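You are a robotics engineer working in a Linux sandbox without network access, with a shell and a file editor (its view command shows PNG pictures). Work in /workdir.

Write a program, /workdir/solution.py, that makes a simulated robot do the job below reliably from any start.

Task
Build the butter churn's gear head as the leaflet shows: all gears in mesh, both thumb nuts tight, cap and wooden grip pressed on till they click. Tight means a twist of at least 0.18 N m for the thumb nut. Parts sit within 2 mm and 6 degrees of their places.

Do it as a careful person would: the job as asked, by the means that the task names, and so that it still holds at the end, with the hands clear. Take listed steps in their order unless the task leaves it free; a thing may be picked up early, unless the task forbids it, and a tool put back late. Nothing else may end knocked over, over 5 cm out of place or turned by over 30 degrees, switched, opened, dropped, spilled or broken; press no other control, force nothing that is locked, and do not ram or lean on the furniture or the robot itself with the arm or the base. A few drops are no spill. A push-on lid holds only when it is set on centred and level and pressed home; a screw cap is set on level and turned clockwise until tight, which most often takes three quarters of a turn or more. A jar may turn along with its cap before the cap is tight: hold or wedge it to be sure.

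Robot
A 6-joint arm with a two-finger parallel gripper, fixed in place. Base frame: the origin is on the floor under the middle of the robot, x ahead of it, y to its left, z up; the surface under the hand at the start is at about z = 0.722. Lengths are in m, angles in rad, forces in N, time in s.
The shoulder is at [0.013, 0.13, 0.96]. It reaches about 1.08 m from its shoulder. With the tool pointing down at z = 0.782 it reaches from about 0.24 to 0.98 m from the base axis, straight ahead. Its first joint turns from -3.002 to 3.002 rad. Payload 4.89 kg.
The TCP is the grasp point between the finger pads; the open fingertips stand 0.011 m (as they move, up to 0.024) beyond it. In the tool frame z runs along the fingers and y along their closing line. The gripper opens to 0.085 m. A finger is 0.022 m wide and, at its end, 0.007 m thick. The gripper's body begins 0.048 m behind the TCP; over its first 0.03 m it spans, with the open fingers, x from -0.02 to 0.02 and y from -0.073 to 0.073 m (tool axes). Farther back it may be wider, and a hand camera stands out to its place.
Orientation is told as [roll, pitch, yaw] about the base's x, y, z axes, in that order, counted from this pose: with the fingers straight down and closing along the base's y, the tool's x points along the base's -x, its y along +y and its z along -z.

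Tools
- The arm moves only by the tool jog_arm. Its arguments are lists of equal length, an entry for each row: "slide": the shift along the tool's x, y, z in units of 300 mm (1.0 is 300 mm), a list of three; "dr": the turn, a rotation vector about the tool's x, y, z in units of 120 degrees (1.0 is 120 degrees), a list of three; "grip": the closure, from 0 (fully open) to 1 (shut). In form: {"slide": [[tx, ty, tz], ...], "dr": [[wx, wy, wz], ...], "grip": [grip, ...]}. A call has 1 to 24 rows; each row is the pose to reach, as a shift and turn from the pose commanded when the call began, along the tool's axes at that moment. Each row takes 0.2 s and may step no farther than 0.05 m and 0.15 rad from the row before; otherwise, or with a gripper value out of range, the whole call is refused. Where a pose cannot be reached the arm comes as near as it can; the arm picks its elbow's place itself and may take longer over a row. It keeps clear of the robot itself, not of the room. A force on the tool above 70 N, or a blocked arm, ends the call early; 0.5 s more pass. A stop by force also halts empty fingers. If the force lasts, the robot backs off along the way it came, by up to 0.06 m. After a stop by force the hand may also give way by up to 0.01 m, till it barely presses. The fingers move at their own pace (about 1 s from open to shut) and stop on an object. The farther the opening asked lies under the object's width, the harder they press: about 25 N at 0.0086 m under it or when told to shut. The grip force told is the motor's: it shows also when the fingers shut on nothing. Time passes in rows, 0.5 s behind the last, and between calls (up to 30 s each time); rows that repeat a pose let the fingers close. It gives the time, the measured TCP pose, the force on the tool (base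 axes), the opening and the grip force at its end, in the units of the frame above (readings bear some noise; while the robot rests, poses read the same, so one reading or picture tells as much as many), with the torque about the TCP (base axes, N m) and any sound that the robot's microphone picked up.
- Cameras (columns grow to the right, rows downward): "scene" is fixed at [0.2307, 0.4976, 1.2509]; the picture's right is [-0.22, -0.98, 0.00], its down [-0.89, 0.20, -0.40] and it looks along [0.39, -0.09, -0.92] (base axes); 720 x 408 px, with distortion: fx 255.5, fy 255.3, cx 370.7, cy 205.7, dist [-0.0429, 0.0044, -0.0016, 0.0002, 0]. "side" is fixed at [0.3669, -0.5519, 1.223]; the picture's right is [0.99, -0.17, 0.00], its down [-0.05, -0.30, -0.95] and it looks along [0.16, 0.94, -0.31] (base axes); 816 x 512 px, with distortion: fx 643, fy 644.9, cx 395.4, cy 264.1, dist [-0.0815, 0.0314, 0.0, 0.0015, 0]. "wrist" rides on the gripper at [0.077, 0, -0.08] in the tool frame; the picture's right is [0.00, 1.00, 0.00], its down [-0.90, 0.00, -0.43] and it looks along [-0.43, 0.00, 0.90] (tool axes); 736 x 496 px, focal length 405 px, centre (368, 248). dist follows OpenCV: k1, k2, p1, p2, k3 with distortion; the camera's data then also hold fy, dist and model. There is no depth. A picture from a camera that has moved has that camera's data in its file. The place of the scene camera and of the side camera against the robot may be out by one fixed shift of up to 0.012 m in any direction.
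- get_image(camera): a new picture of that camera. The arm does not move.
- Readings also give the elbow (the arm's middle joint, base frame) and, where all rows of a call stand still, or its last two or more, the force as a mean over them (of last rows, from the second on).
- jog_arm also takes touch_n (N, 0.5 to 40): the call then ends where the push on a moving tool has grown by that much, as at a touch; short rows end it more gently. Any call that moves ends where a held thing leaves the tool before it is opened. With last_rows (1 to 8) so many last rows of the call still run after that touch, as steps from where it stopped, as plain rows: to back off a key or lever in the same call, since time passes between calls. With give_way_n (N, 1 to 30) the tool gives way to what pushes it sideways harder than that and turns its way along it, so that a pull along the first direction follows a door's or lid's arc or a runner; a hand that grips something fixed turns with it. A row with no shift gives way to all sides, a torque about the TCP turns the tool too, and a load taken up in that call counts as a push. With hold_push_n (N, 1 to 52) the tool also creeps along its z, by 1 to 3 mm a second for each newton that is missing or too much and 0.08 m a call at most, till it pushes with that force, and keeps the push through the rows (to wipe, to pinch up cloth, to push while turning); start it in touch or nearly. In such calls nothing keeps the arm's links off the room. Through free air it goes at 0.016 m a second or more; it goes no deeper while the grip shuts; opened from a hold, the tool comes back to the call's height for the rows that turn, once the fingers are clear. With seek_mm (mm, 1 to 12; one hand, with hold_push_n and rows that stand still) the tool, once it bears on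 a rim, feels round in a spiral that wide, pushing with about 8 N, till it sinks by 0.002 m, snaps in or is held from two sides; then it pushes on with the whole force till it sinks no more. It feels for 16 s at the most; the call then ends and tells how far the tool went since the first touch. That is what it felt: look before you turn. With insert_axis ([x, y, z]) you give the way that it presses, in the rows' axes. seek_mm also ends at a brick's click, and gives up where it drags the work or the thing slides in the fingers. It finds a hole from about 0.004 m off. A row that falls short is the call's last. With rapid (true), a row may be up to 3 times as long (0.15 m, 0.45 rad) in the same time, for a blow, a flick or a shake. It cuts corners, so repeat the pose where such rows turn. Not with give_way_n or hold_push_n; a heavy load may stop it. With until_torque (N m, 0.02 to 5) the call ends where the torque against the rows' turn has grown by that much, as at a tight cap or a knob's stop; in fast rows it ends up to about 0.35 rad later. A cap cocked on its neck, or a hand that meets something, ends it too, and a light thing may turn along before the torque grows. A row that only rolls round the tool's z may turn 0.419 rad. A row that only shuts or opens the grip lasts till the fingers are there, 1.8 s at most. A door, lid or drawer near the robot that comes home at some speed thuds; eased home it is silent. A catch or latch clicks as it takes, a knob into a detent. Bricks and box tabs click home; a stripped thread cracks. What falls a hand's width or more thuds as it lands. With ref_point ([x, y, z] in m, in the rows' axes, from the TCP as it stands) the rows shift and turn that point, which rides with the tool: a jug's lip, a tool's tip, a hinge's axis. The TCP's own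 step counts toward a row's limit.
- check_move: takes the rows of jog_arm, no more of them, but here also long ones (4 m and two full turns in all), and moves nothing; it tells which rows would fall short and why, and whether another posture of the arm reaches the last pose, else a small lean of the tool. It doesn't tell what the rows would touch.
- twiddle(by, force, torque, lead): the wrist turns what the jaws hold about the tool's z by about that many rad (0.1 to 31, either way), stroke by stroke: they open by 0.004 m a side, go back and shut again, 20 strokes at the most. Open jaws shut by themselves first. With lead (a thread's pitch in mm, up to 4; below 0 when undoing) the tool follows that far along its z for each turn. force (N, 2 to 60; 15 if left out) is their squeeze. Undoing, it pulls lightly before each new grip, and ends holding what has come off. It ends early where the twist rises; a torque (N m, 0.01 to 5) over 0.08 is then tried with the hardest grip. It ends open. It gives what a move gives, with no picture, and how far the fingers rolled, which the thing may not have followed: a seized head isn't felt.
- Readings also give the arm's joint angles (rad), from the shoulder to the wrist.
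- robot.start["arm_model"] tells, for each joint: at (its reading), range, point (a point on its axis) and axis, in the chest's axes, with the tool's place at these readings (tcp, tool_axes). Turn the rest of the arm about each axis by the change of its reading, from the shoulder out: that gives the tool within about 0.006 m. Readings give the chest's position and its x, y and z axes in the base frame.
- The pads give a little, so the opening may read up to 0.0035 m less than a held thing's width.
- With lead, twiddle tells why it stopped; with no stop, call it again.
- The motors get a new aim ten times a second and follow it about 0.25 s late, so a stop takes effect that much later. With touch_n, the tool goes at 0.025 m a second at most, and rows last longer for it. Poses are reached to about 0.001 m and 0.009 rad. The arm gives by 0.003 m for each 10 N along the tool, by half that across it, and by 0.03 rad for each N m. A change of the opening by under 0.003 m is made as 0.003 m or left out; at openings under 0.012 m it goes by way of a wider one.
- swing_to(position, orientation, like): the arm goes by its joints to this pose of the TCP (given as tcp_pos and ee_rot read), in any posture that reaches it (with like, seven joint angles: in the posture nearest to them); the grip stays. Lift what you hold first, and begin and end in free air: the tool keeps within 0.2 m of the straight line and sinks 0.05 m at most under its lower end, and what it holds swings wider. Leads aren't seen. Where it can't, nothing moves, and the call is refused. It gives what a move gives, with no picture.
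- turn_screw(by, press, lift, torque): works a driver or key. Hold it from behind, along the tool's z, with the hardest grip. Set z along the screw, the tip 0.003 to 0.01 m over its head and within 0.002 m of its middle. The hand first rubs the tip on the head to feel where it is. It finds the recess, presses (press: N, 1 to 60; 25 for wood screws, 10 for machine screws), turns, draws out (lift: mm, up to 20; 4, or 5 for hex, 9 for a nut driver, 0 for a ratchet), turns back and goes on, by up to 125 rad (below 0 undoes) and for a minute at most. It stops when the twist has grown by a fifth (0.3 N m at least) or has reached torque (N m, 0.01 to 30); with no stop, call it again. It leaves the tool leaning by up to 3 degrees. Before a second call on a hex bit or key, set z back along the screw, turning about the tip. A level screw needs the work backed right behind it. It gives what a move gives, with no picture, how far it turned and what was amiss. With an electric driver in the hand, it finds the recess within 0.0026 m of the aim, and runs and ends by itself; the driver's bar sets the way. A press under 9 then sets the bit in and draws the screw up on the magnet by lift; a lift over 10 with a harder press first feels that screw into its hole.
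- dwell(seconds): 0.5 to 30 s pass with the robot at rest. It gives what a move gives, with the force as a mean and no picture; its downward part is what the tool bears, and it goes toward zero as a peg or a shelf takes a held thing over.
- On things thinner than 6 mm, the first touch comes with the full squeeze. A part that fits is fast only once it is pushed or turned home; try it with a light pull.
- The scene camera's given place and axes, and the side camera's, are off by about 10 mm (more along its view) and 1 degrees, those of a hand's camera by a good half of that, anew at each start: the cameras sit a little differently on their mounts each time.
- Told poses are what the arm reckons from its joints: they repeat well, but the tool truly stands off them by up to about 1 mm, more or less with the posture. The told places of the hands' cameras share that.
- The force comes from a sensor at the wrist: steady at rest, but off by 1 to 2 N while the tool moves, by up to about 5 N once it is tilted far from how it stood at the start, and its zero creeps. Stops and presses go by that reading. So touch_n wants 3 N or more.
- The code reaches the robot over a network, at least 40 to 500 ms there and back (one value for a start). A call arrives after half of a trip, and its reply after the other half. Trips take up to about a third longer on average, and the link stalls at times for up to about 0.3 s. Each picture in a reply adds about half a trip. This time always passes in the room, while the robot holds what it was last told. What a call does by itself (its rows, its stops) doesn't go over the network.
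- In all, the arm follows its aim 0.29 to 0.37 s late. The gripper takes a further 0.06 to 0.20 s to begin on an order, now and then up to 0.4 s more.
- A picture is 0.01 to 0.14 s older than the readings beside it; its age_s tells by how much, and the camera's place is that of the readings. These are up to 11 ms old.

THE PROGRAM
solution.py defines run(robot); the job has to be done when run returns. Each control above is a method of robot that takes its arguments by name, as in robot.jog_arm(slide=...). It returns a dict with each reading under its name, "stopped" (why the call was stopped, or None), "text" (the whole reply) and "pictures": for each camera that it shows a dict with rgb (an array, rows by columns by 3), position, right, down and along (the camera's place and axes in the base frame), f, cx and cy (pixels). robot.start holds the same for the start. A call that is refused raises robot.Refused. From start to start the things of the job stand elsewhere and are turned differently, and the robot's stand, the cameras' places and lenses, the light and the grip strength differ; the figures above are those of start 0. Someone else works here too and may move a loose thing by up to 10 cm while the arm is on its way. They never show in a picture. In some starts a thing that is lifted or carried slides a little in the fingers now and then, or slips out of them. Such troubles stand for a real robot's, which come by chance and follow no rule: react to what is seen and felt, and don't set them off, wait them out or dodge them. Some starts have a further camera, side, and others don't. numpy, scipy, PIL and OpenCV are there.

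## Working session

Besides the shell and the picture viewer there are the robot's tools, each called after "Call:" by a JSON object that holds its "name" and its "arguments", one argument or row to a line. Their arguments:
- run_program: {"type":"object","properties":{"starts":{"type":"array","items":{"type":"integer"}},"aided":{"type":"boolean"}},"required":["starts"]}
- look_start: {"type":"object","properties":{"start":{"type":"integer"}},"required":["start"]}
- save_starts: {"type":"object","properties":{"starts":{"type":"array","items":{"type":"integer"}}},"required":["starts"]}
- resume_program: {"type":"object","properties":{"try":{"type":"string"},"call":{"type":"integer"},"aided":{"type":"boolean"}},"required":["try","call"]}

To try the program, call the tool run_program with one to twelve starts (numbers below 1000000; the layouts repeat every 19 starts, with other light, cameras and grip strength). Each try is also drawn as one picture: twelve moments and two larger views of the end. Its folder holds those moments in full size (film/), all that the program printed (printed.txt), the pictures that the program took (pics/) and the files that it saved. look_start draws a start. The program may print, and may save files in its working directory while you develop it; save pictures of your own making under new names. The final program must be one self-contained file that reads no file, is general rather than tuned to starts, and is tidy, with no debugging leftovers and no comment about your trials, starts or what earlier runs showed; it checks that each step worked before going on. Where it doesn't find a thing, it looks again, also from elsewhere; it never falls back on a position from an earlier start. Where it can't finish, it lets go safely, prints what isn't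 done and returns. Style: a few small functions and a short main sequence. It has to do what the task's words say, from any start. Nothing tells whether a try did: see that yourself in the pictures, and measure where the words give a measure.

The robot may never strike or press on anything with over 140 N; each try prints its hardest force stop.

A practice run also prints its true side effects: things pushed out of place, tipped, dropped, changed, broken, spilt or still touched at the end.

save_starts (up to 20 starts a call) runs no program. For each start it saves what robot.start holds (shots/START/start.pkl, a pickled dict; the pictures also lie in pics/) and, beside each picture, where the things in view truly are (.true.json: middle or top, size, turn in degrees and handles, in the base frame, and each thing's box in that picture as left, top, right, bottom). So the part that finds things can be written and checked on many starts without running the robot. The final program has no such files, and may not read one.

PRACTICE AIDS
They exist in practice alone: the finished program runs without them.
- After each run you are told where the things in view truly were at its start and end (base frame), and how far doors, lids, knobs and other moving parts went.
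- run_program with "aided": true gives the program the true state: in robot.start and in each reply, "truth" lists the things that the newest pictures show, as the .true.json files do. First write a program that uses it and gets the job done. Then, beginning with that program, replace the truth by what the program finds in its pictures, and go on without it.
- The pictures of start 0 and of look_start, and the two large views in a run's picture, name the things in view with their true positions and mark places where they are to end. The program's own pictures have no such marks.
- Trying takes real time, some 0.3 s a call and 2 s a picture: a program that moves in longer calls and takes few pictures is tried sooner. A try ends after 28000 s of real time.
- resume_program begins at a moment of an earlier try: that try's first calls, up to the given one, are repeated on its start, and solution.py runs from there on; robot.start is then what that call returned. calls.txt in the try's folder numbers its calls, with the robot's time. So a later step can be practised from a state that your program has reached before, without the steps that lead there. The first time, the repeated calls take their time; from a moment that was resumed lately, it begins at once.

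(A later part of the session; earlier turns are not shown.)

```bash
cd /workdir && ls && md5sum solution.py && wc -l src/*.py && ls runs | tail -20
```

```text
__pycache__
build
dev
ev
lib_all.py
mem.log
pics
py
runs
shots
solution.py
src
src_035
src_036
src_037
start0
tools_list.py
86f6e06a0ac5560c7d5a3bf3dce66dc8  solution.py
  102 src/a_geometry.py
  285 src/b_shapes.py
  192 src/c_vision.py
  112 src/d_arm.py
  280 src/e_bench.py
  185 src/f_parts.py
   82 src/g_grasp.py
  416 src/h_work.py
 1654 total
037_start206
038_start215
038_start216
038_start217
038_start221
039_start215
039_start216
039_start217
040_start1007
040_start1008
040_start1009
040_start1010
040_start1011
040_start1012
041_start1013
041_start1014
041_start1015
041_start1016
041_start1017
041_start1018
```

```bash
cd /workdir && cat src/h_work.py
```

```text
# ---------------------------------------------------------------- handling a part

def reach_for(bench, part, tool, views=()):
    """Brings the open fingers round the part, after a last look at it. Returns the hold."""
    arm, kind, hold = bench.arm, part.kind, inv(part.pose) @ tool
    bench.travel(backed(tool, 60))
    arm.set_opening(max(part.waist.width + 11, 50))
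    view, shifted = bench.look(), Thing(kind, part.pose)
    others = [other for other in bench.all_parts() if other.kind is not kind and np.linalg.norm(other.middle - part.middle) < 70]
    if slide(shifted, [view], grid(span(8, 0.5), span(8, 0.5), [0]), others=others) < 0.55 * sure_support(kind):
        raise Trouble(f"the {kind.name} is not where it was")
    if np.linalg.norm(shifted.middle - part.middle) > 2.5:
        part.pose, views = shifted.pose, ()
    refine([part], [view, *views], [[2, 2, 0.7, 0.01, 0.01, 0.02]], (2, 1.5), others)
    refine([part], [view], [[1, 1, 0.1, 0.002, 0.002, 0.01]], (2, 1.5), others)
    arm.set_opening(part.waist.width + 11)
    tool = part.pose @ hold
    arm.go(backed(tool, 30))
    if not arm.move(tool, step=5, touch_n=6):
        short = between(arm.pose, tool)[2]
        arm.move(backed(arm.pose, 1.2 if short < 3 else 40))
        if short >= 3:
            raise Trouble(f"the fingers met something beside the {kind.name}")
    return hold


def take(bench, part, tool, views=()):
    """Grips the loose part and lifts it."""
    arm, hold = bench.arm, reach_for(bench, part, tool, views)
    arm.set_opening(0)
    if abs(arm.opening - part.waist.width + 0.5) > 3:
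        let_go(bench, max(arm.opening, part.waist.width))
        raise Trouble(f"the fingers missed the {part.kind.name}")
    bench.parts.remove(part)
    bench.held = Thing(part.kind, frame(between(arm.pose, part.pose @ hold)[:3] * (1, 0, 1)) @ inv(hold), True, part.way)
    arm.go(frame(20 * Z) @ arm.aim, frame(60 * Z) @ arm.aim, step=15)


def let_go(bench, width):
    """Opens the fingers a little and draws them back."""
    arm, bench.held = bench.arm, None
    arm.set_opening(width + 10)
    arm.move(backed(arm.aim, 25), backed(arm.aim, 60), step=15)


def measure_hold(bench, view):
    """Finds how the held part sits in the fingers now. One view tells little of depth, so the plainest change is favoured."""
    held = bench.held
    if bench.arm.opening < EMPTY:
        raise Trouble(f"the {held.kind.name} has slipped out")
    sunk, skewed = Thing(held.kind, held.pose, True), Thing(held.kind, held.pose, True)
    pivot = inv(held.pose) @ frame(Z * (finger_length(held.waist.width) - 9))
    slide(sunk, [view], np.outer(np.arange(0, 10, 0.3), view.tool[2, :3] * (-1, 0, -1)))
    swings = [pivot @ spin(angle, Y) @ inv(pivot) for angle in span(0.3, 0.04)]
    slide(skewed, [view], grid(span(9, 0.6), [0], span(9, 0.6)), swings)
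    doubt = np.array([0.8, 1, 0.8, 0.02, 0.02, 0.01 + 0.1 * (held.kind.teeth > 0)])
    refine([held, sunk], [view], [doubt, doubt])
    refine([skewed], [view], [3 * doubt], (3, 2, 2, 1.5, 1.5, 1.5))
    guesses = held, sunk, skewed
    held.pose = guesses[np.argmax(np.hstack([support(guess, [view]) for guess in guesses]) - (0, 0.07, 0.22))].pose


def resting_goals(bench, kind, drops=(0, 4)):
    """Poses in which such a part may be let go on a free patch of the board, each with a cost."""
    if kind is BRIDGE:
        return [(0, bench.board.pose @ BRIDGE_ON_BOARD @ spin(end)) for end in (0, np.pi)]
    points = apply(bench.board.pose, grid(span(330, 30), np.arange(-210, -20, 30), [9]))
    merits = np.minimum(bench.space(points), 90 + kind.size[0] / 2) - 0.1 * abs(np.hypot(*points.T[:2]) - 620)
    spot = frame(points[merits.argmax()])
    steady = 1.15 if kind.teeth else 0.75 * np.arctan2(kind.size[0], kind.size[2])    # from there it falls back upright
    lying = 2.3 if kind.teeth else np.pi / 2
    tilts = [0] if kind.ways == 2 else [*span(steady, steady / 2), -lying, lying, np.pi]
    poses = [(abs(tilt), bench.settle(Thing(kind, spot @ spin(yaw) @ spin(tilt, Y) @ frame(-kind.middle))).pose)
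             for tilt, yaw in grid(tilts, circle(12))]
    return [(5 * tilt + 0.3 * drop, frame(drop * Z) @ pose) for tilt, pose in poses for drop in drops]


def set_down(bench):
    """Lays the held part on the board, upright if the hold allows."""
    arm, held = bench.arm, bench.held
    hold = spin(-heading_of(held.pose[2, :3]) * (held.kind.ways != 2)) @ inv(held.pose)
    _, tool = easiest(ranked(resting_goals(bench, held.kind, (0, 4, 8)), hold), open_hand(held.waist), bench.scene())
    if tool is None:
        raise Trouble(f"there is no place to lay the {held.kind.name} down")
    bench.travel(frame(65 * Z) @ tool)
    arm.move(tool, step=3, touch_n=5)
    bench.parts.append(bench.settle(held.moved(arm.pose)))
    let_go(bench, held.waist.width)


def touch(bench, spot, depth):
    """Lowers the shut fingertips along the spot's z till they bear on it, at most by that depth."""
    options = [(abs(np.sin(angle)), spot @ spin(angle)) for angle in circle(24)]
    _, tool = easiest(ranked(options, frame(Z * (finger_length(0) + 4), DOWN)), hand_shape(0), bench.scene())
    if tool is None:
        raise Trouble("there is no room for the fingers")
    bench.arm.set_opening(0)
    bench.travel(backed(tool, 8))
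    bench.arm.move(backed(tool, -depth), step=1.5, touch_n=5)


def drag_clear(bench, part):
    """Slides the part under the fingertips, by a free way, to where there is space round its waist."""
    arm, waist = bench.arm, (part.pose @ part.waist.pose)[:3, 3]
    shifts = np.array([turn(Z * angle) @ X * length for length, angle in grid((30, 45, 60, 80), circle(16))])
    sweeps = np.multiply.outer(np.linspace(0, 1, 9), shifts)[..., None, :] + apply(part.pose, part.kind.shape.skin)
    gaps = bench.scene(part).distance(sweeps + 4 * Z).min(2)
    space = np.minimum(bench.space(waist + shifts, part), part.waist.width / 2 + 40)
    shift = shifts[np.argmax(space + 4 * gaps.min(0) - 0.1 * np.linalg.norm(shifts, axis=1))]
    plumb = waist + np.outer(np.arange(40, -1, -0.5), Z)
    touch(bench, frame(plumb[np.argmax(part.kind.shape.distance(apply(inv(part.pose), plumb)) < 0)]), 8)
    arm.move(frame(shift) @ arm.aim, step=4, hold_push_n=8)
    arm.move(backed(arm.aim, 15), backed(arm.aim, 60), step=10)
    part.pose = frame(shift) @ part.pose
    refind_case(bench)


def lay_out(bench, part, views):
    """Takes a part that cannot go to its pin from where it lies, and lays it down more handily."""
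    for part.way in range(len(part.kind.waists)):
        grasp = plan(bench, part, resting_goals(bench, part.kind))
        if grasp:
            take(bench, part, grasp[0], views)
            return set_down(bench)
    drag_clear(bench, part)


def recover(bench, step=None):
    """Rises clear of what went wrong, finds the case anew and frees the hand."""
    arm, bench.detour = bench.arm, next(bench.detours)
    carried = bench.held and bench.held.moved(arm.pose)
    arm.rise(TABLE + 220)
    if carried and arm.opening < EMPTY:
        bench.held = None
        bench.parts.append(bench.settle(carried))
    refind_case(bench)
    if bench.held:
        set_down(bench)


def withdraw(bench):
    """Lets go of what the hand may still hold, where it is borne, and rises clear."""
    if bench.held:
        with suppress(Trouble):
            recover(bench)
    if bench.held:
        bench.arm.move(raised(bench.arm.aim, TABLE), touch_n=5)
        let_go(bench, bench.held.waist.width)
    bench.arm.rise(TABLE + 300)


# ---------------------------------------------------------------- the steps

@dataclass(eq=False)
class Step:
    kind: Kind
    x: float              # along the case
    z: float              # above its plate
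    rest: float = 0       # how far above its seat the part rests till it is screwed or pressed home
    fastened: bool = False

    def seat(self, bench):
        """The part's place, counted from the case."""
        if self.kind is GRIP:
            return fitted_pose(bench, CRANK) @ GRIP_ON_CRANK
        return frame((self.x, 0, PLATE + self.z))

    @property
    def lead(self):
        """How far above its seat the part meets the top of its pin."""
        return 23.3 if self.kind is GRIP else PIN_TOPS[AXLE if self.kind is BRIDGE else self.x] - PLATE - self.z


def fitted_pose(bench, kind):
    return next(part.pose for part in bench.fitted.values() if part.kind is kind)


def seat_goals(bench, step):
    """Poses in which the part may be let go on its pin, each with a cost."""
    seat, turns = bench.case.pose @ step.seat(bench), circle({0: 24, 2: 1, 4: 4}[step.kind.ways])
    if step.kind is CRANK:
        turns = [wrap(heading_of(fitted_pose(bench, DRIVE)[:3, 0]), np.pi / 2)]
    drops = [drop for drop in (0, 4, 8) if drop == 0 or step.kind in TUBES and drop < step.lead - 5]
    return [(0.12 * drop + 0.3 * abs(np.sin(angle)) * (step.kind is not GRIP), seat @ frame(Z * (step.rest + drop)) @ spin(angle))
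            for drop in drops for angle in turns]


def sight(bench, tool):
    """Measures the hold and the case from that pose. Returns False if the held part hides the case."""
    bench.travel(tool)
    view = bench.look()
    measure_hold(bench, view)
    return measure_case(bench, [view], [bench.held])


def ease_crank(bench):
    """Sets the held crank on its shoulder and lowers its arm till the socket bears it; dropped, it would spring off."""
    arm, crank = bench.arm, bench.held
    arm.move(frame(-3.5 * Z) @ arm.aim, step=1, touch_n=4)
    edge = arm.aim @ crank.pose @ frame(11.3 * X)
    droop = -edge[:3, 0] @ bench.case.pose[:3, 2]
    arm.move(frame(-0.6 * Z) @ edge @ spin(0.11 - droop, Y) @ inv(edge) @ arm.aim, step=1)
    arm.set_opening(CRANK.width - 2)


def leave_on_pin(bench, step):
    if step.kind is CRANK:
        ease_crank(bench)
    bench.fitted[step] = bench.held.moved(inv(bench.case.pose) @ bench.arm.pose)
    let_go(bench, step.kind.width)


def thread_on(bench, step, goal):
    """Slides the held part down its pin to the goal, which counts from the case, and lets go."""
    arm, held, seat = bench.arm, bench.held, step.seat(bench)
    lead = step.lead - apply(inv(seat), apply(goal, held.kind.shape.skin))[:, 2].min()

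    def tool(height, twist=0.0):
        return bench.case.pose @ seat @ frame(Z * height, turn(Z * twist)) @ inv(seat) @ goal @ inv(held.pose)

    def offset():
        return (inv(bench.case.pose) @ arm.pose @ held.pose - goal)[:3, 3] @ seat[:3, :3]

    def height():
        return offset()[2]

    any(sight(bench, tool(lead + 45) @ frame(aside * Y)) for aside in (0, 80, -80))
    sight(bench, tool(lead + 9))
    arm.latched = step.fastened = False
    arm.go(tool(lead + 4))
    twist, twists = 0, cycle(np.array([0.5, 0.25, -0.25, -0.5]) * 2 * np.pi / (step.kind.teeth or 14))
    for _ in range(6):
        if arm.move(tool(0, twist), step=1.5, touch_n=4.5 if step.kind is CRANK else 7) or height() < 2 or arm.opening < EMPTY:
            break
        if height() > min(lead - 4, 14):
            down = arm.aim[:3, :3].T @ -(bench.case.pose @ seat)[:3, 2]
            arm.follow([arm.aim] * 4, hold_push_n=9, seek_mm=4, insert_axis=down.tolist())
        elif step.kind.teeth or step.kind is CRANK:
            arm.move(tool(height() + 1.5, twist), tool(height() + 1.5, twist := next(twists)))
        else:
            break
    if step.kind is CRANK:
        measure_hold(bench, bench.look())    # it may have turned between the fingers instead of going down
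    if height() > (4 if step.kind is CRANK else lead - 4) or np.hypot(*offset()[:2]) > 7:
        raise Trouble(f"the {step.kind.name} does not find its pin")
    leave_on_pin(bench, step)


def fit(bench, step):
    """Fetches the part, from its pin if it is stuck there, and puts it on its pin."""
    for _ in range(4):
        if step in bench.fitted:
            bench.parts.append(bench.fitted.pop(step).moved(bench.case.pose))
            part, views = bench.parts[-1], ()
            bench.rebuild()
        else:
            part, views = locate(bench, step.kind)
        grasp = plan(bench, part, seat_goals(bench, step), 1.15)
        if grasp:
            goal = inv(bench.case.pose) @ grasp[1] @ inv(grasp[0]) @ part.pose
            take(bench, part, grasp[0], views)
            return thread_on(bench, step, goal)
        lay_out(bench, part, views)
    raise Trouble(f"the {step.kind.name} cannot be gripped as it lies")


def match_on_pin(bench, step, views, others):
    """The best backed pose of the step's part anywhere along its pin."""
    kind, part = step.kind, Thing(step.kind, bench.case.pose @ step.seat(bench))
    swings = [spin(yaw) @ spin(droop, Y) for yaw, droop in grid(span(0.9, 0.03), (0.08, 0.14, 0.21, 0.28))]
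    shifts = grid(span(1, 1), span(1, 1), np.arange(-1, step.lead)) @ part.pose[:3, :3].T
    slide(part, views, shifts, swings if kind is CRANK else phases(kind), others)
    refine([part], views, [[1, 1, 2, 0.05, 0.05, 0.05 if kind.ways or kind.teeth else 1e-4]], (3, 2, 1.5, 1.5), others)
    return part


def square_pose(drive, views, others):
    """The pose of the drive gear's square, which a crank on it gives away."""
    square = Thing(SQUARE, drive.pose)
    slide(square, views, grid(span(0.5, 0.5), span(0.5, 0.5), span(1, 1)), [spin(yaw) for yaw in circle(45) / 4], others)
    return next((other for other in others if other.kind is CRANK), square).pose


def follow_train(bench, views, others):
    """Measures anew how the fitted gears and the crank are turned."""
    for step, part in bench.fitted.items():
        seen = part.moved(bench.case.pose)
        if step.kind is DRIVE:
            seen.pose = seen.pose @ spin(heading_of((inv(seen.pose) @ square_pose(seen, views, others))[:3, 0]))
        if step.kind.teeth:
            slide(seen, views, np.zeros((1, 3)), [spin(yaw) for yaw in span(np.pi, np.pi / 2) / step.kind.teeth], others)
            refine([seen], views, [[1e-3] * 5 + [0.03]], (1.5,), others)
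        elif step.kind is CRANK:
            seen = match_on_pin(bench, step, views, others)
        part.pose = inv(bench.case.pose) @ seen.pose
    bench.rebuild()


def inspect(bench, step):
    """Looks at the step's pin and notes how the part sits on it, if it is there."""
    bench.arm.set_opening(WIDE_OPEN)
    views = two_views(bench, apply(bench.case.pose @ step.seat(bench), step.kind.middle), pitch=-0.35)
    others = [bench.fitted.pop(step).moved(bench.case.pose)] if step in bench.fitted else []
    bench.rebuild()
    measure_case(bench, views, others)
    follow_train(bench, views, others)
    part = match_on_pin(bench, step, views, [bench.case])
    if support(part, views, others=[bench.case]) > 0.62 * sure_support(step.kind):
        bench.parts = [other for other in bench.parts if other.kind is not step.kind
                       or np.linalg.norm((other.middle - part.middle)[:2]) > 15]
        bench.fitted[step] = part.moved(inv(bench.case.pose))
    elif step.fastened:
        bench.fitted[step] = Thing(step.kind, step.seat(bench))
    bench.rebuild()


def straddle(bench, part, sinking=0):
    """Brings the open fingers round a part that is on its pin, with room for them to sink."""
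    grasp = plan(bench, part, [(0, frame(-sinking * Z) @ pose) for pose in alike(part)], 0.01)
    if not grasp:
        raise Trouble(f"there is no room for the fingers at the {part.kind.name}")
    return reach_for(bench, part, grasp[0])


def tighten(bench, step):
    """Turns the thumb nut down till the wrist feels the torque."""
    arm, nut = bench.arm, bench.fitted[step]
    straddle(bench, nut.moved(bench.case.pose), (nut.pose - step.seat(bench))[2, 3])
    for _ in range(8):
        arm.read(arm.robot.twiddle(by=12.5, lead=1.0, torque=TIGHT, force=15))
        arm.aim = arm.pose
        step.fastened = "rose to the torque" in (arm.reply["stopped"] or "")
        if arm.reply["stopped"]:
            break
    let_go(bench, NUT.width)


def press(bench, step):
    """Pushes the part home with the shut fingertips, harder and harder till it clicks."""
    arm = bench.arm
    touch(bench, bench.case.pose @ bench.fitted[step].pose @ frame(Z * step.kind.size[2]), step.lead)
    for force in (12, 20, 28, 36, 44, 52):
        arm.follow([arm.aim] * 8, hold_push_n=force)
        if arm.latched:
            break
    arm.move(backed(arm.aim, 15), backed(arm.aim, 50), step=5)
    step.fastened = arm.latched


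def true_up(bench, step):
    """Lifts the crank level and turns it till it points along the bridge, taking up the play in its socket."""
    arm, crank, seat = bench.arm, bench.fitted[step].moved(bench.case.pose), bench.case.pose @ step.seat(bench)
    hold, (_, _, height, _, _, yaw) = straddle(bench, crank), between(seat, crank.pose)
    stops = (height - 1, yaw), (0, yaw), (0, -0.06 * np.sign(yaw) * (abs(yaw) > 0.025)), (0, 0)
    poses = [crank.pose] + [seat @ frame(Z * z, turn(Z * angle)) for z, angle in stops]
    arm.set_opening(0)
    arm.follow([nudge(a, k * between(a, b)) @ hold for a, b in zip(poses, poses[1:]) for k in np.linspace(1 / 6, 1, 6)])
    bench.held = Thing(CRANK, inv(hold), True)
    leave_on_pin(bench, step)


def remedy(bench, step, fussy):
    """What has still to be done at the step, if anything."""
    if step not in bench.fitted:
        return fit
    _, _, height, _, droop, yaw = between(step.seat(bench), bench.fitted[step].pose)
    if height > step.rest + (5 if step.kind is CRANK else 2.5 if step.rest else 1.8):
        return fit
    if step.kind is CRANK:
        limits = (1.5, 0.1, 0.04) if fussy else (2, 0.11, 0.09)
        return true_up if (np.array([height, droop, abs(yaw)]) > limits).any() else None
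    if step.kind is NUT:
        return tighten if height > 1.8 or not step.fastened else None
    return press if step.rest and not (step.fastened and bench.arm.latched) else None


def install(bench, step, action):
    """Begins with the action, if any, and works at the step till the pictures show that it is done."""
    troubles, capped = Counter(), any(other.kind is CAP for other in bench.fitted)
    for attempt in range(20):
        try:
            if action:
                action(bench, step)
            inspect(bench, step)
            action = remedy(bench, step, attempt < 5 and not capped)
        except Trouble as trouble:
            troubles.update([str(trouble)])
            if max(troubles.values()) > 5:
                raise
            print(f"Trying again: {trouble}.")
            action = recover
        if not action:
            return bench.note_seated(step)
    raise Trouble(f"the {step.kind.name} is not in its place")


def leaflet_steps():
    """The steps in the leaflet's order, each with its first action. The push on the grip cocks the crank."""
    body = [Step(BUSH, AXLE, 0), Step(PINION, PIN_4, 0), Step(PINION, PIN_5, 0), Step(DOUBLE, PIN_3, 0),
            Step(DRIVE, AXLE, 11), Step(PILLAR, STUD_A, 0), Step(PILLAR, STUD_B, 0), Step(COLLAR, PIN_4, 17),
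            Step(COLLAR, PIN_5, 17), Step(BRIDGE, 0, 32), Step(NUT, STUD_A, 38, 6), Step(NUT, STUD_B, 38, 6)]
    crank, grip, cap = Step(CRANK, AXLE, 56), Step(GRIP, AXLE + CRANK_ARM, 67.7, 1), Step(CAP, AXLE, 69.8, 0.8)
    return [*((step, fit) for step in body), (crank, None), (grip, fit), (crank, true_up), (cap, fit), (crank, None), (cap, None)]


def run(robot):
    bench, steps = Bench(Arm(robot)), leaflet_steps()
    try:
        find_case(bench, find_board(bench))
        while steps:
            install(bench, *steps[0])
            steps.pop(0)
        print("The gear head is built.")
    except (Trouble, robot.Refused) as trouble:
        print(f"Stopped: {trouble}. Not done: {', '.join(step.kind.name for step in dict(steps))}.")
    withdraw(bench)
```

```bash
cd /workdir && cat src/a_geometry.py src/d_arm.py src/g_grasp.py
```

```text
"""Assembles the butter churn's gear head with the hand camera and the wrist's force sensor.

Lengths are in mm and angles in rad. A pose is a 4 x 4 matrix. A part's origin is the middle of
its underside, with z along its bore; the case's x runs along its pins, towards the pinions.
"""
import re
from collections import Counter
from contextlib import suppress
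from dataclasses import dataclass
from functools import cache, cached_property
from itertools import cycle, product

import cv2
import numpy as np
from scipy.linalg import block_diag
from scipy.optimize import least_squares
from scipy.spatial.distance import cdist
from scipy.spatial.transform import Rotation

X, Y, Z = np.eye(3)
TABLE = 722.0
BORE = 4.12                                         # the radius of a bore at its chamfer
WIDE_OPEN, EMPTY = 85.3, 5                          # openings of the gripper
FULL_STRETCH = 811
TIGHT = 0.25                                        # N m
LEVEL = np.array([1, 1, 1e-3, 1e-5, 1e-5, 0.004])   # doubt in the pose of a thing that stands level
DOWN = np.diag([-1.0, 1.0, -1.0])


class Trouble(Exception):
    """A step went wrong in a way that a fresh look and another try may mend."""


# ---------------------------------------------------------------- poses

def unit(v):
    return v / (np.linalg.norm(v, axis=-1, keepdims=True) + 1e-12)


def turn(rotvec):
    return Rotation.from_rotvec(rotvec).as_matrix()


def frame(place=(0, 0, 0), axes=np.eye(3)):
    pose = np.eye(4)
    pose[:3, :3], pose[:3, 3] = axes, place
    return pose


def spin(angle, axis=Z):
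    return frame(axes=turn(axis * angle))


def inv(pose):
    return frame(-pose[:3, :3].T @ pose[:3, 3], pose[:3, :3].T)


def apply(pose, points):
    return points @ pose[:3, :3].T + pose[:3, 3]


def nudge(pose, step):
    """The pose after a shift and a turn (six numbers) along its own axes."""
    return pose @ frame(step[:3], turn(step[3:]))


def between(first, second):
    """The step that nudges the first pose into the second."""
    step = inv(first) @ second
    return np.r_[step[:3, 3], Rotation.from_matrix(step[:3, :3]).as_rotvec()]


def swing(start, end):
    """The rotation vector of the shortest turn from one direction to another."""
    axis = np.cross(start, end)
    return unit(axis) * np.arctan2(np.linalg.norm(axis), start @ end)


def angle_between(a, b):
    return np.arccos(np.clip(unit(a) @ unit(b), -1, 1))


def heading_of(point):
    return np.arctan2(point[1], point[0])


def wrap(angle, period=2 * np.pi):
    return (angle + period / 2) % period - period / 2


def span(reach, step):
    return np.arange(-round(reach / step), round(reach / step) + 1) * step


def circle(count):
    return np.arange(count) * 2 * np.pi / count


def grid(*axes):
    return np.stack(np.meshgrid(*axes, indexing="ij"), -1).reshape(-1, len(axes))


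# ---------------------------------------------------------------- the arm

def tool_axes(yaw, pitch=0.0):
    """Fingers down and turned by yaw; a pitch below zero swings them away from the camera."""
    return turn(Z * yaw) @ turn(Y * pitch) @ DOWN


def lean_and_yaw(pose):
    lean = swing(-Z, pose[:3, 2])
    level = turn(-lean) @ pose[:3, :3] @ DOWN
    return lean, np.arctan2(level[1, 0], level[0, 0])


def posture(pose):
    """The arm's stretch, its last joint's angle and the middles of its wrist joints for a tool pose."""
    shoulder = np.array([60, 0, 960])
    wrist = pose[:3, 3] - 241.8 * pose[:3, 2] - shoulder
    heading = np.arctan2(wrist[1], wrist[0]) - np.arcsin(133.9 / max(np.hypot(*wrist[:2]), 134))
    across = np.array([-np.sin(heading), np.cos(heading), 0])
    back = unit(np.cross(across, pose[:3, 2]))
    forearm = wrist + 99.7 * back - 133.9 * across
    joints = shoulder + np.array([wrist, wrist + 99.7 * back, forearm])
    return np.linalg.norm(forearm), np.arctan2(-back @ pose[:3, 1], back @ pose[:3, 0]), joints


def reachable(pose):
    stretch, roll, _ = posture(pose)
    return 250 < stretch <= FULL_STRETCH and abs(roll) < 2.95


def raised(tool, height):
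    """The tool's pose lifted to that height, and drawn in as far as the arm's reach demands."""
    tool = frame(Z * (height - tool[2, 3])) @ tool
    while posture(tool)[0] > FULL_STRETCH and np.hypot(*tool[:2, 3]) > 400:
        tool = frame(-5 * unit(tool[:3, 3] * (1, 1, 0))) @ tool
    return tool


def backed(tool, distance):
    return tool @ frame(-distance * Z)


class Arm:
    """Moves the tool to poses in the base frame and takes pictures."""

    def __init__(self, robot):
        self.robot, self.closure, self.latched = robot, 0.0, False
        self.read(robot.start)
        self.aim = self.pose
        self.camera = Camera(robot.start["pictures"]["wrist"], self.pose)

    def read(self, reply):
        self.reply, self.opening = reply, 1000 * reply["gripper_width"]
        self.pose = frame(1000 * np.array(reply["tcp_pos"]), Rotation.from_euler("xyz", reply["ee_rot"]).as_matrix() @ DOWN)
        for sound in re.findall("snap|click|pop", str(reply.get("heard"))):
            self.latched = sound != "pop"

    def aim_here(self):
        """Takes up the measured pose as the aim, but for a slight turn that is only the arm's give."""
        give = np.linalg.norm(between(self.aim, self.pose)[3:]) < 0.015 and "measured" not in (self.reply["stopped"] or "")
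        self.aim = frame(self.pose[:3, 3], (self.aim if give else self.pose)[:3, :3])

    def follow(self, path, **options):
        """Runs through the poses; returns False if the move ended early."""
        for rows in (path[first:first + 24] for first in range(0, len(path), 24)):
            steps = np.array([between(self.aim, pose) for pose in rows])
            self.read(self.robot.jog_arm(slide=(steps[:, :3] / 300).tolist(), dr=(steps[:, 3:] / np.radians(120)).tolist(),
                                         grip=[self.closure] * len(steps), **options))
            self.aim, miss = rows[-1], np.linalg.norm(between(rows[-1], self.pose)[:3])
            if self.reply["stopped"] or miss > 1.2:
                self.aim_here()
            if self.reply["stopped"] or miss > 6:
                return False
        return True

    def path(self, start, goal, step=40.0):
        """Poses along a straight line, turning the way round that the last joint allows."""
        (lean, yaw), (end_lean, end_yaw) = lean_and_yaw(start), lean_and_yaw(goal)
        roll = posture(start)[1] - posture(goal)[1]
        change, way = roll + wrap(end_yaw - yaw - roll), goal[:3, 3] - start[:3, 3]
        count = int(max(np.linalg.norm(way) / step, (abs(change) + np.linalg.norm(end_lean - lean)) / 0.14)) + 1
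        return [frame(start[:3, 3] + k * way, turn(lean + k * (end_lean - lean)) @ tool_axes(yaw + k * change))
                for k in np.arange(1, count + 1) / count]

    def move(self, *goals, step=40.0, **options):
        legs = [self.path(a, b, step) for a, b in zip((self.aim, *goals), goals)]
        return self.follow(sum(legs, []) + [goals[-1]], **options)

    def go(self, *goals, **options):
        """A move that should meet nothing; a near miss of the last goal is made up for."""
        if not self.move(*goals, **options):
            raise Trouble(f"the arm stopped on its way ({self.reply['stopped'] or 'out of reach'})")
        if self.aim is not goals[-1]:
            self.move(goals[-1])

    def rise(self, height):
        self.move(raised(self.aim, max(height, self.aim[2, 3])), step=20)

    def set_opening(self, opening):
        self.closure = float(np.clip(1 - opening / WIDE_OPEN, 0, 1))
        self.follow([self.aim] * 2)

    def look(self):
        reply = self.robot.get_image(camera="wrist")
        return View(reply["pictures"]["wrist"]["rgb"], self.camera, self.pose, self.opening)

    def viewpoint(self, target, yaw, pitch, distance):
        """The tool pose that has the target straight before the camera."""
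        axes = tool_axes(yaw, pitch)
        return frame(target - axes @ apply(self.camera.pose, Z * distance), axes)


# ---------------------------------------------------------------- choosing a grasp

@cache
def holds(waist):
    """Ways to hold the waist, best first: a cost, the end, the lean, the shift aside and the fingertips' bite."""
    table = grid((0, np.pi)[:1 + (waist.ways == 2)], span(3.1, 0.1), span(9, 3), np.arange(17))
    _, lean, aside, bite = table.T[..., None]
    band = np.arange(0.25, waist.length, 0.5) - waist.length / 2
    on_pad = (abs(band * np.sin(lean) + aside) < 10) & (abs(band * np.cos(lean) + bite - 18) < 17.5)
    contact = 0.5 * on_pad.sum(1, keepdims=True)
    cost = abs(lean) + 0.15 * np.maximum(min(12, contact.max()) - contact, 0) + 0.06 * abs(aside) + 0.03 * abs(bite - 9)
    table = np.c_[cost, table][contact[:, 0] >= min(4.5, waist.length - 2.5)]
    return table[np.argsort(table[:, 0])]


def open_hand(waist):
    """The room that the hand takes up as it grips or frees the waist."""
    return hand_shape(round(waist.width + 3), 4)


def hold_pose(waist, end, lean, aside, bite):
    """The tool's pose in the part's frame."""
    return waist.pose @ spin(end) @ spin(lean, Y) @ frame((aside, 0, finger_length(waist.width) - bite), DOWN)


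def alike(part):
    """The poses that the part might as well have, since it is the same all round or at both ends."""
    kind, pose = part.kind, part.pose
    if part.waist.ways:
        return [pose @ spin(angle) for angle in circle(4 if kind is DRIVE else 1)]
    ends = [pose, pose @ frame(Z * kind.size[2]) @ spin(np.pi, Y)][:1 + (kind in TUBES)]
    return [end @ spin(heading_of(end[2, :3]) * (part.tilt > 0.05) + angle) for end in ends for angle in circle(24)]


def ranked(options, hold):
    """For the part's poses, each with a cost: the costs and poses of the tool, the most upright first."""
    tools = np.array([pose for _, pose in options]) @ hold
    tilts = np.arccos(np.clip(-tools[:, 2, 2], -1, 1))
    costs = np.array([cost for cost, _ in options]) + 2 * tilts ** 2
    return [(costs[k], tools[k]) for k in np.argsort(costs) if tilts[k] < 1.07]


def easiest(tools, hand, scene, limit=np.inf):
    """Of the ranked poses the easiest that is clear, with its whole cost; None if none stays under the limit."""
    best = None
    for cost, tool in tools:
        cost += 0.15 * abs(posture(tool)[1]) if cost < limit else 0
        room = clearances([tool], hand, scene)[0] if cost < limit else 0
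        cost += 0.3 * max(3 - room, 0)
        if room > 1 and cost < limit and in_easy_reach(tool, hand, scene):
            limit, best = cost, tool
    return limit, best


def in_easy_reach(tool, hand, scene):
    """Whether the hand can come in along its fingers and go straight up again."""
    return posture(tool)[0] < FULL_STRETCH - 4 and clearances([backed(tool, 60), frame(60 * Z) @ tool], hand, scene).min() > 1


def spares(kind, hold, hand):
    """Whether the open hand clears the part itself."""
    return min(hand.distance(apply(inv(hold), kind.shape.skin)).min(), kind.shape.distance(apply(hold, hand.corners)).min()) > 1


def plan(bench, part, goals, most_lean=np.pi):
    """The tool's poses for taking the part and for setting it at one of the goals; None if no hold suits both."""
    waist, starts = part.waist, [(0, pose) for pose in alike(part)]
    hand, scene = open_hand(waist), bench.scene(part)
    best, limit = None, np.inf
    for cost, *way in holds(waist)[abs(holds(waist)[:, 2]) <= most_lean]:
        if cost > limit:
            break
        hold = hold_pose(waist, *way)
        takings, settings = ranked(starts, hold), ranked(goals, hold)
        if takings and settings and cost + takings[0][0] + settings[0][0] < limit and spares(part.kind, hold, hand):
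            taking, start = easiest(takings, hand, scene, limit - cost - settings[0][0])
            setting, end = (0, None) if start is None else easiest(settings, hand, scene, limit - cost - taking)
            if end is not None:
                best, limit = (start, end), cost + taking + setting - 0.25
    return best
```

```bash
cd /workdir && cat src/b_shapes.py
```

```text
# ---------------------------------------------------------------- shapes

class Shape:
    """A body of cones and boxes that stand along z, with the edges that a camera can see."""

    def __init__(self, pitch=2.0):
        self.pitch, self.cones, self.boxes, self.flanks = pitch, [], [], []
        self.points = self.tangents = self.skin = np.zeros((0, 3))

    def spread(self, length, least=2):
        count = max(least, round(length / self.pitch))
        return (np.arange(count) + 0.5) / count

    def edge(self, points, tangents):
        self.points = np.vstack([self.points, points])
        self.tangents = np.vstack([self.tangents, np.broadcast_to(tangents, points.shape)])
        return self

    def line(self, a, b):
        way = np.subtract(b, a)
        return self.edge(a + np.outer(self.spread(np.linalg.norm(way)), way), unit(way))

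    def ring(self, z, r, x=0.0):
        a = 2 * np.pi * self.spread(2 * np.pi * r, 14)
        return self.edge(np.c_[x + r * np.cos(a), r * np.sin(a), z + 0 * a],
                         np.c_[-np.sin(a), np.cos(a), 0 * a])

    def square(self, z, half):
        corners = [(half, half, z), (-half, half, z), (-half, -half, z), (half, -half, z)]
        for k in range(4):
            self.line(corners[k - 1], corners[k])
        return self

    def gear(self, teeth):
        """Adds a wheel with pointed teeth."""
        root, tip = 1.25 * teeth - 3.1, 1.25 * teeth + 2.4
        for angle, side, z in grid(circle(teeth), (-1, 1), (1.5, 6.5)):
            self.line(*apply(spin(angle), np.array([(root + 0.4, 2.2 * side, z), (tip, 0.9 * side, z)])))
        for angle in circle(teeth):
            self.line(*apply(spin(angle), np.array([(tip + 0.25, 0, 1), (tip + 0.25, 0, 7)])))
        self.block((0, root), (8, root)).block((2, tip + 0.2), (6, tip + 0.2))
        return self.ring(8, root).ring(0, root).ring(0, BORE)

    def lathe(self, *profile, x=0.0, rings=True, flanks=True):
        """Adds a turned body, given as pairs of height and radius."""
        for (z0, r0), (z1, r1) in zip(profile, profile[1:]):
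            self.cones.append((x, z0, r0, z1, r1))
            if flanks:
                self.flanks.append(self.cones[-1])
            k, a = grid(np.linspace(0, 1, int((z1 - z0) / 5) + 2), circle(int(1.5 * r0) + 4)).T
            r = r0 + (r1 - r0) * k
            self.skin = np.vstack([self.skin, np.c_[x + r * np.cos(a), r * np.sin(a), z0 + (z1 - z0) * k]])
        for z, r in profile if rings else ():
            self.ring(z, r, x)
        return self

    def block(self, *profile, x=0.0):
        """Adds a turned body that has no clear outline."""
        return self.lathe(*profile, x=x, rings=False, flanks=False)

    def box(self, low, high, edges=True):
        low, high = np.minimum(low, high), np.maximum(low, high)
        self.boxes.append(((low + high) / 2, (high - low) / 2))
        cells = grid(*(np.linspace(a, b, int((b - a) / 8) + 2) for a, b in zip(low, high)))
        self.skin = np.vstack([self.skin, cells[((cells == low) | (cells == high)).any(1)]])
        for corner in grid(*zip(low, high)) if edges else ():
            for k in np.flatnonzero(corner == low):
                self.line(corner, np.where(np.arange(3) == k, high, corner))
        return self

    @cached_property
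    def corners(self):
        return np.vstack([middle + half * grid(*[(-1, 1)] * 3) for middle, half in self.boxes])

    def outline(self, eye):
        """Points and tangents of the edges and of the round flanks as seen from the eye."""
        points, tangents = [self.points], [self.tangents]
        for x, z0, r0, z1, r1 in self.flanks:
            slope, k = (r1 - r0) / (z1 - z0), self.spread(z1 - z0, 1)
            cosine = (r0 + slope * (eye[2] - z0)) / max(np.hypot(eye[0] - x, eye[1]), 1e-6)
            for side in (-1, 1) if abs(cosine) < 1 else ():
                a, r = np.arctan2(eye[1], eye[0] - x) + side * np.arccos(cosine), r0 + (r1 - r0) * k
                points.append(np.c_[x + r * np.cos(a), r * np.sin(a), z0 + (z1 - z0) * k])
                tangents.append(np.tile(unit(np.r_[slope * np.cos(a), slope * np.sin(a), 1]), (len(k), 1)))
        return np.vstack(points), np.vstack(tangents)

    def distance(self, points):
        """Roughly how far each point is from the body; below zero inside it."""
        x, y, z = np.moveaxis(points.astype(np.float32), -1, 0)
        gap = np.full(x.shape, 1e3, np.float32)
        for cx, z0, r0, z1, r1 in self.cones:
            radial = np.hypot(x - cx, y) - r0 - (r1 - r0) * np.clip((z - z0) / (z1 - z0), 0, 1)
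            gap = np.minimum(gap, np.maximum(radial, np.maximum(z0 - z, z - z1)))
        for (cx, cy, cz), (hx, hy, hz) in self.boxes:
            gap = np.minimum(gap, np.maximum(np.maximum(abs(x - cx) - hx, abs(y - cy) - hy), abs(z - cz) - hz))
        return gap

    def tops(self, points):
        """Yields the height of each upper face that could bear a part, and which points lie within its outline."""
        for middle, half in self.boxes:
            yield middle[2] + half[2], (abs(points[..., :2] - middle[:2]) < half[:2]).all(-1)
        for x, _, _, z, r in self.cones:
            if r > 6:
                yield z, np.hypot(points[..., 0] - x, points[..., 1]) < r

    def hides(self, points, eye, margin=-0.02):
        """Which of the points the body hides from the eye."""
        middle, reach = (self.skin.min(0) + self.skin.max(0)) / 2, np.linalg.norm(np.ptp(self.skin, axis=0)) / 2
        way = unit(eye - points)
        steps = np.maximum(((middle - points) * way).sum(1) - reach, 0)[:, None] + np.r_[0.6, 1.5, 3:min(2 * reach, 200):2.5]
        return (self.distance(points[:, None] + way[:, None] * steps[..., None]) < margin).any(1)


class Group(Shape):
    """Several things taken as one body."""

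    def __init__(self, things):
        self.members = [(thing.kind.shape, thing.pose, inv(thing.pose)) for thing in things]
        self.boxes, self.cones = things[0].kind.shape.boxes, []
        self.points = np.vstack([apply(pose, shape.points) for shape, pose, _ in self.members])
        self.skin = np.vstack([apply(pose, shape.skin) for shape, pose, _ in self.members])

    def outline(self, eye):
        outlines = [(pose, *shape.outline(apply(back, eye))) for shape, pose, back in self.members]
        return (np.vstack([apply(pose, points) for pose, points, _ in outlines]),
                np.vstack([tangents @ pose[:3, :3].T for pose, _, tangents in outlines]))

    def distance(self, points):
        return np.min([shape.distance(apply(back, points)) for shape, _, back in self.members], axis=0)


def finger_length(opening):
    """How far the fingertips stand beyond the TCP."""
    return np.sqrt(57.15 ** 2 - (opening / 2 - 5) ** 2) - 32.1


@cache
def hand_shape(opening, play=0):
    """The gripper with its camera, in the tool's frame; each finger may move outwards by the play."""
    hand, tip, inner, y = Shape(), finger_length(opening), opening / 2, opening / 2 + play
    for s in (-1, 1):
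        hand.box((-11, s * inner, tip - 38), (11, s * (y + 7), tip), False)
        hand.box((-8, s * inner, tip - 45), (8, s * (y + 14), tip - 6), False)
        hand.box((-14, s * inner, -48), (14, s * (y + 18), tip - 34), False)
        hand.box((-14, s * inner, -48), (14, s * min(y + 36, 73), tip - 44), False)
    hand.box((-20, -73, -80), (20, 73, -48), False)
    hand.box((-58, -25, -108), (104, 25, -68), False)
    return hand.block((-240, 42), (-78, 42))


def pad_shape(opening):
    """The light side faces of the finger pads, which the camera always sees."""
    pads, tip = Shape(), finger_length(opening)
    for s in (-1, 1):
        inner, outer = s * (opening / 2 + 1.75), s * (opening / 2 + 6.85)
        corners = [(11, inner, tip - 36.9), (11, inner, tip - 2.3), (11, outer, tip - 2.3), (11, outer, tip - 36.9)]
        for k in range(4):
            pads.line(corners[k - 1], corners[k])
    return pads.box((0, 0, 0), (1, 1, 1), False)


PLATE = 21.0
STUD_A, AXLE, PIN_3, PIN_4, PIN_5, STUD_B = -104.9, -52.9, -2.5, 40.3, 70.6, 104.9
PIN_TOPS = {STUD_A: 71.5, AXLE: 99.2, PIN_3: 51.5, PIN_4: 51.5, PIN_5: 51.5, STUD_B: 71.5}
CRANK_ARM = 82.0
GRIP_ON_CRANK = frame((CRANK_ARM, 0, 11.7))


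def case_shape():
    case = Shape().box((-125, -52, 0), (125, 52, PLATE), False)
    for x, top in PIN_TOPS.items():
        case.lathe((PLATE, 3), (top - 1, 3), x=x).block((top - 1, 3), (top, 2), x=x)
    return case


def board_shape():
    """The work board with its pegs and the two blocks that the bridge lies on."""
    board = Shape(6).box((-470, -260, 0), (470, 260, 9))
    for x in (223, 353):
        board.box((x - 6, -83, 9), (x + 6, -37, 21), False)
    for x, y in (-232, -72), (187, -132), (242, -132), (302, -132), (362, -132):
        board.box((x - 3, y - 3, 9), (x + 3, y + 3, 19), False)
    board.skin = np.vstack([board.points, board.skin[board.skin[:, 2] > 9]])
    return board


def tube(radius, height):
    return Shape().lathe((0, radius), (height, radius)).ring(height, BORE).ring(0, BORE)


@dataclass(eq=False)
class Waist:
    """A place where a part can be gripped. The fingers close along the y of its pose."""
    pose: np.ndarray
    width: float
    length: float         # along z, over which the pads may bear
    ways: int = 0


@dataclass(eq=False)
class Kind:
    name: str
    shape: Shape
    width: float = 0      # across the place where it is gripped
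    band: tuple = ()      # the heights between which the pads may bear
    colour: tuple = ()    # as View.colours tells it
    ways: int = 0         # in how many turns it can be gripped; 0 for any
    teeth: int = 0

    @cached_property
    def size(self):
        return np.ptp(self.shape.skin, axis=0)

    @cached_property
    def middle(self):
        return self.shape.skin.min(0) + self.size / 2

    @cached_property
    def waists(self):
        """The usual place to grip it, and one for when it lies badly: a gear's rim or a round part's two ends."""
        usual = Waist(frame((self.middle[0] * (self is CRANK), 0, np.mean(self.band))), self.width, np.ptp(self.band), self.ways)
        if self.teeth:
            return [usual, Waist(frame(4 * Z), self.size[0], 8)]
        return [usual] if self.ways else [usual, Waist(frame(self.middle, np.c_[Y, Z, X]), self.size[2], 9)]


BOARD = Kind("work board", board_shape())
LEAFLET = Kind("leaflet", Shape().box((-213, 0, 0), (213, 8, 302), False))
LEAFLET_ON_BOARD = frame((0, 64, 9)) @ spin(-0.47, X)
BRIDGE_ON_BOARD = frame((290, -60, 21))
CASE = Kind("gear case", case_shape())
BUSH = Kind("wide bush", tube(11, 11), 22, (0, 11), (-0.2, -0.65, 0.6))
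COLLAR = Kind("collar", tube(8, 14), 16, (0, 14), (0.45, -0.03, 0.03))
PILLAR = Kind("pillar", tube(9, 32), 18, (0, 32), (-1.35, 0.07, 0.03))
PINION = Kind("pinion", Shape().gear(12).lathe((8, 9), (17, 9)).ring(17, BORE), 18, (8, 17), (-0.2, 0.03, 0.05), teeth=12)
DOUBLE = Kind("double gear", Shape().gear(22).block((8, 17.4), (22, 17.4)).lathe((22, 10), (31, 10)).ring(31, BORE),
              20, (22, 31), (-0.9, 0.4, 1.15), teeth=22)
DRIVE = Kind("drive gear", Shape().gear(28).lathe((8, 11.3), (44.5, 11.3)).box((-7.3, -7.3, 44.5), (7.3, 7.3, 57))
             .square(57, 3.7), 14.6, (44, 57), (-0.75, 1.3, 0.2), 4, 28)
SQUARE = Kind("drive gear's square", Shape(1).box((-7.3, -7.3, 44.5), (7.3, 7.3, 57)).square(57, 3.7))
BRIDGE = Kind("bridge", Shape(3).box((-119, -19, 0), (119, 19, 6)).ring(6, 3.5, STUD_A).ring(6, 3.5, STUD_B)
              .ring(6, 12.1, AXLE), 38, (0, 6), (0.25, 0.03, 0.05), 2)
NUT = Kind("thumb nut", Shape().lathe((0, 6.7), (5, 6.7)).lathe((5, 13.5), (14, 13.5)).ring(14, BORE).ring(0, BORE),
           27, (5, 14), (-0.7, 0.32, 1.03))
CRANK = Kind("crank", Shape().lathe((0, 16), (12, 16)).square(12, 7.8).box((12, -8.5, 0), (74, 8.5, 10.5))
             .lathe((0, 11.7), (11.7, 11.7), x=CRANK_ARM).lathe((11.7, 4), (35, 4), x=CRANK_ARM),
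             17, (0, 10.5), (-0.85, 0.07, 0.04), 2)
CAP = Kind("axle cap", Shape().lathe((0, 11), (12.5, 11)).lathe((12.5, 11), (17, 5), rings=False).ring(0, BORE),
           22, (0, 12.5), (0.15, 0.08, 0.95))
GRIP = Kind("wooden grip", Shape().lathe((0, 11), (24, 10.9), (35.3, 13.4), (46, 13.3), (52, 6.8), rings=False)
            .ring(0, 11).ring(0, 4.4).ring(46, 13.3).ring(52, 6.8), 26.8, (35.5, 45.5), (-0.25, 0.39, 0.6))
GLINT_OF_BRASS = (0.2, 0, 0.38)
TUBES = BUSH, COLLAR, PILLAR
KIT = [DRIVE, DOUBLE, CRANK, GRIP, BUSH, CAP, NUT, NUT, COLLAR, COLLAR, BRIDGE, PINION, PINION, PILLAR, PILLAR]


@dataclass(eq=False)
class Thing:
    kind: Kind
    pose: np.ndarray
    held: bool = False    # then the pose counts from the tool
    way: int = 0          # by which of its waists it is gripped

    @property
    def waist(self):
        return self.kind.waists[self.way]

    def pose_at(self, tool):
        return tool @ self.pose if self.held else self.pose

    @property
    def middle(self):
        return apply(self.pose, self.kind.middle)

    def moved(self, change):
        return Thing(self.kind, change @ self.pose)

    def overlaps(self, other):
        return other.kind.shape.distance(apply(inv(other.pose), self.middle[None])).min() < 3

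    @property
    def tilt(self):
        return angle_between(self.pose[:3, 2], Z)
```

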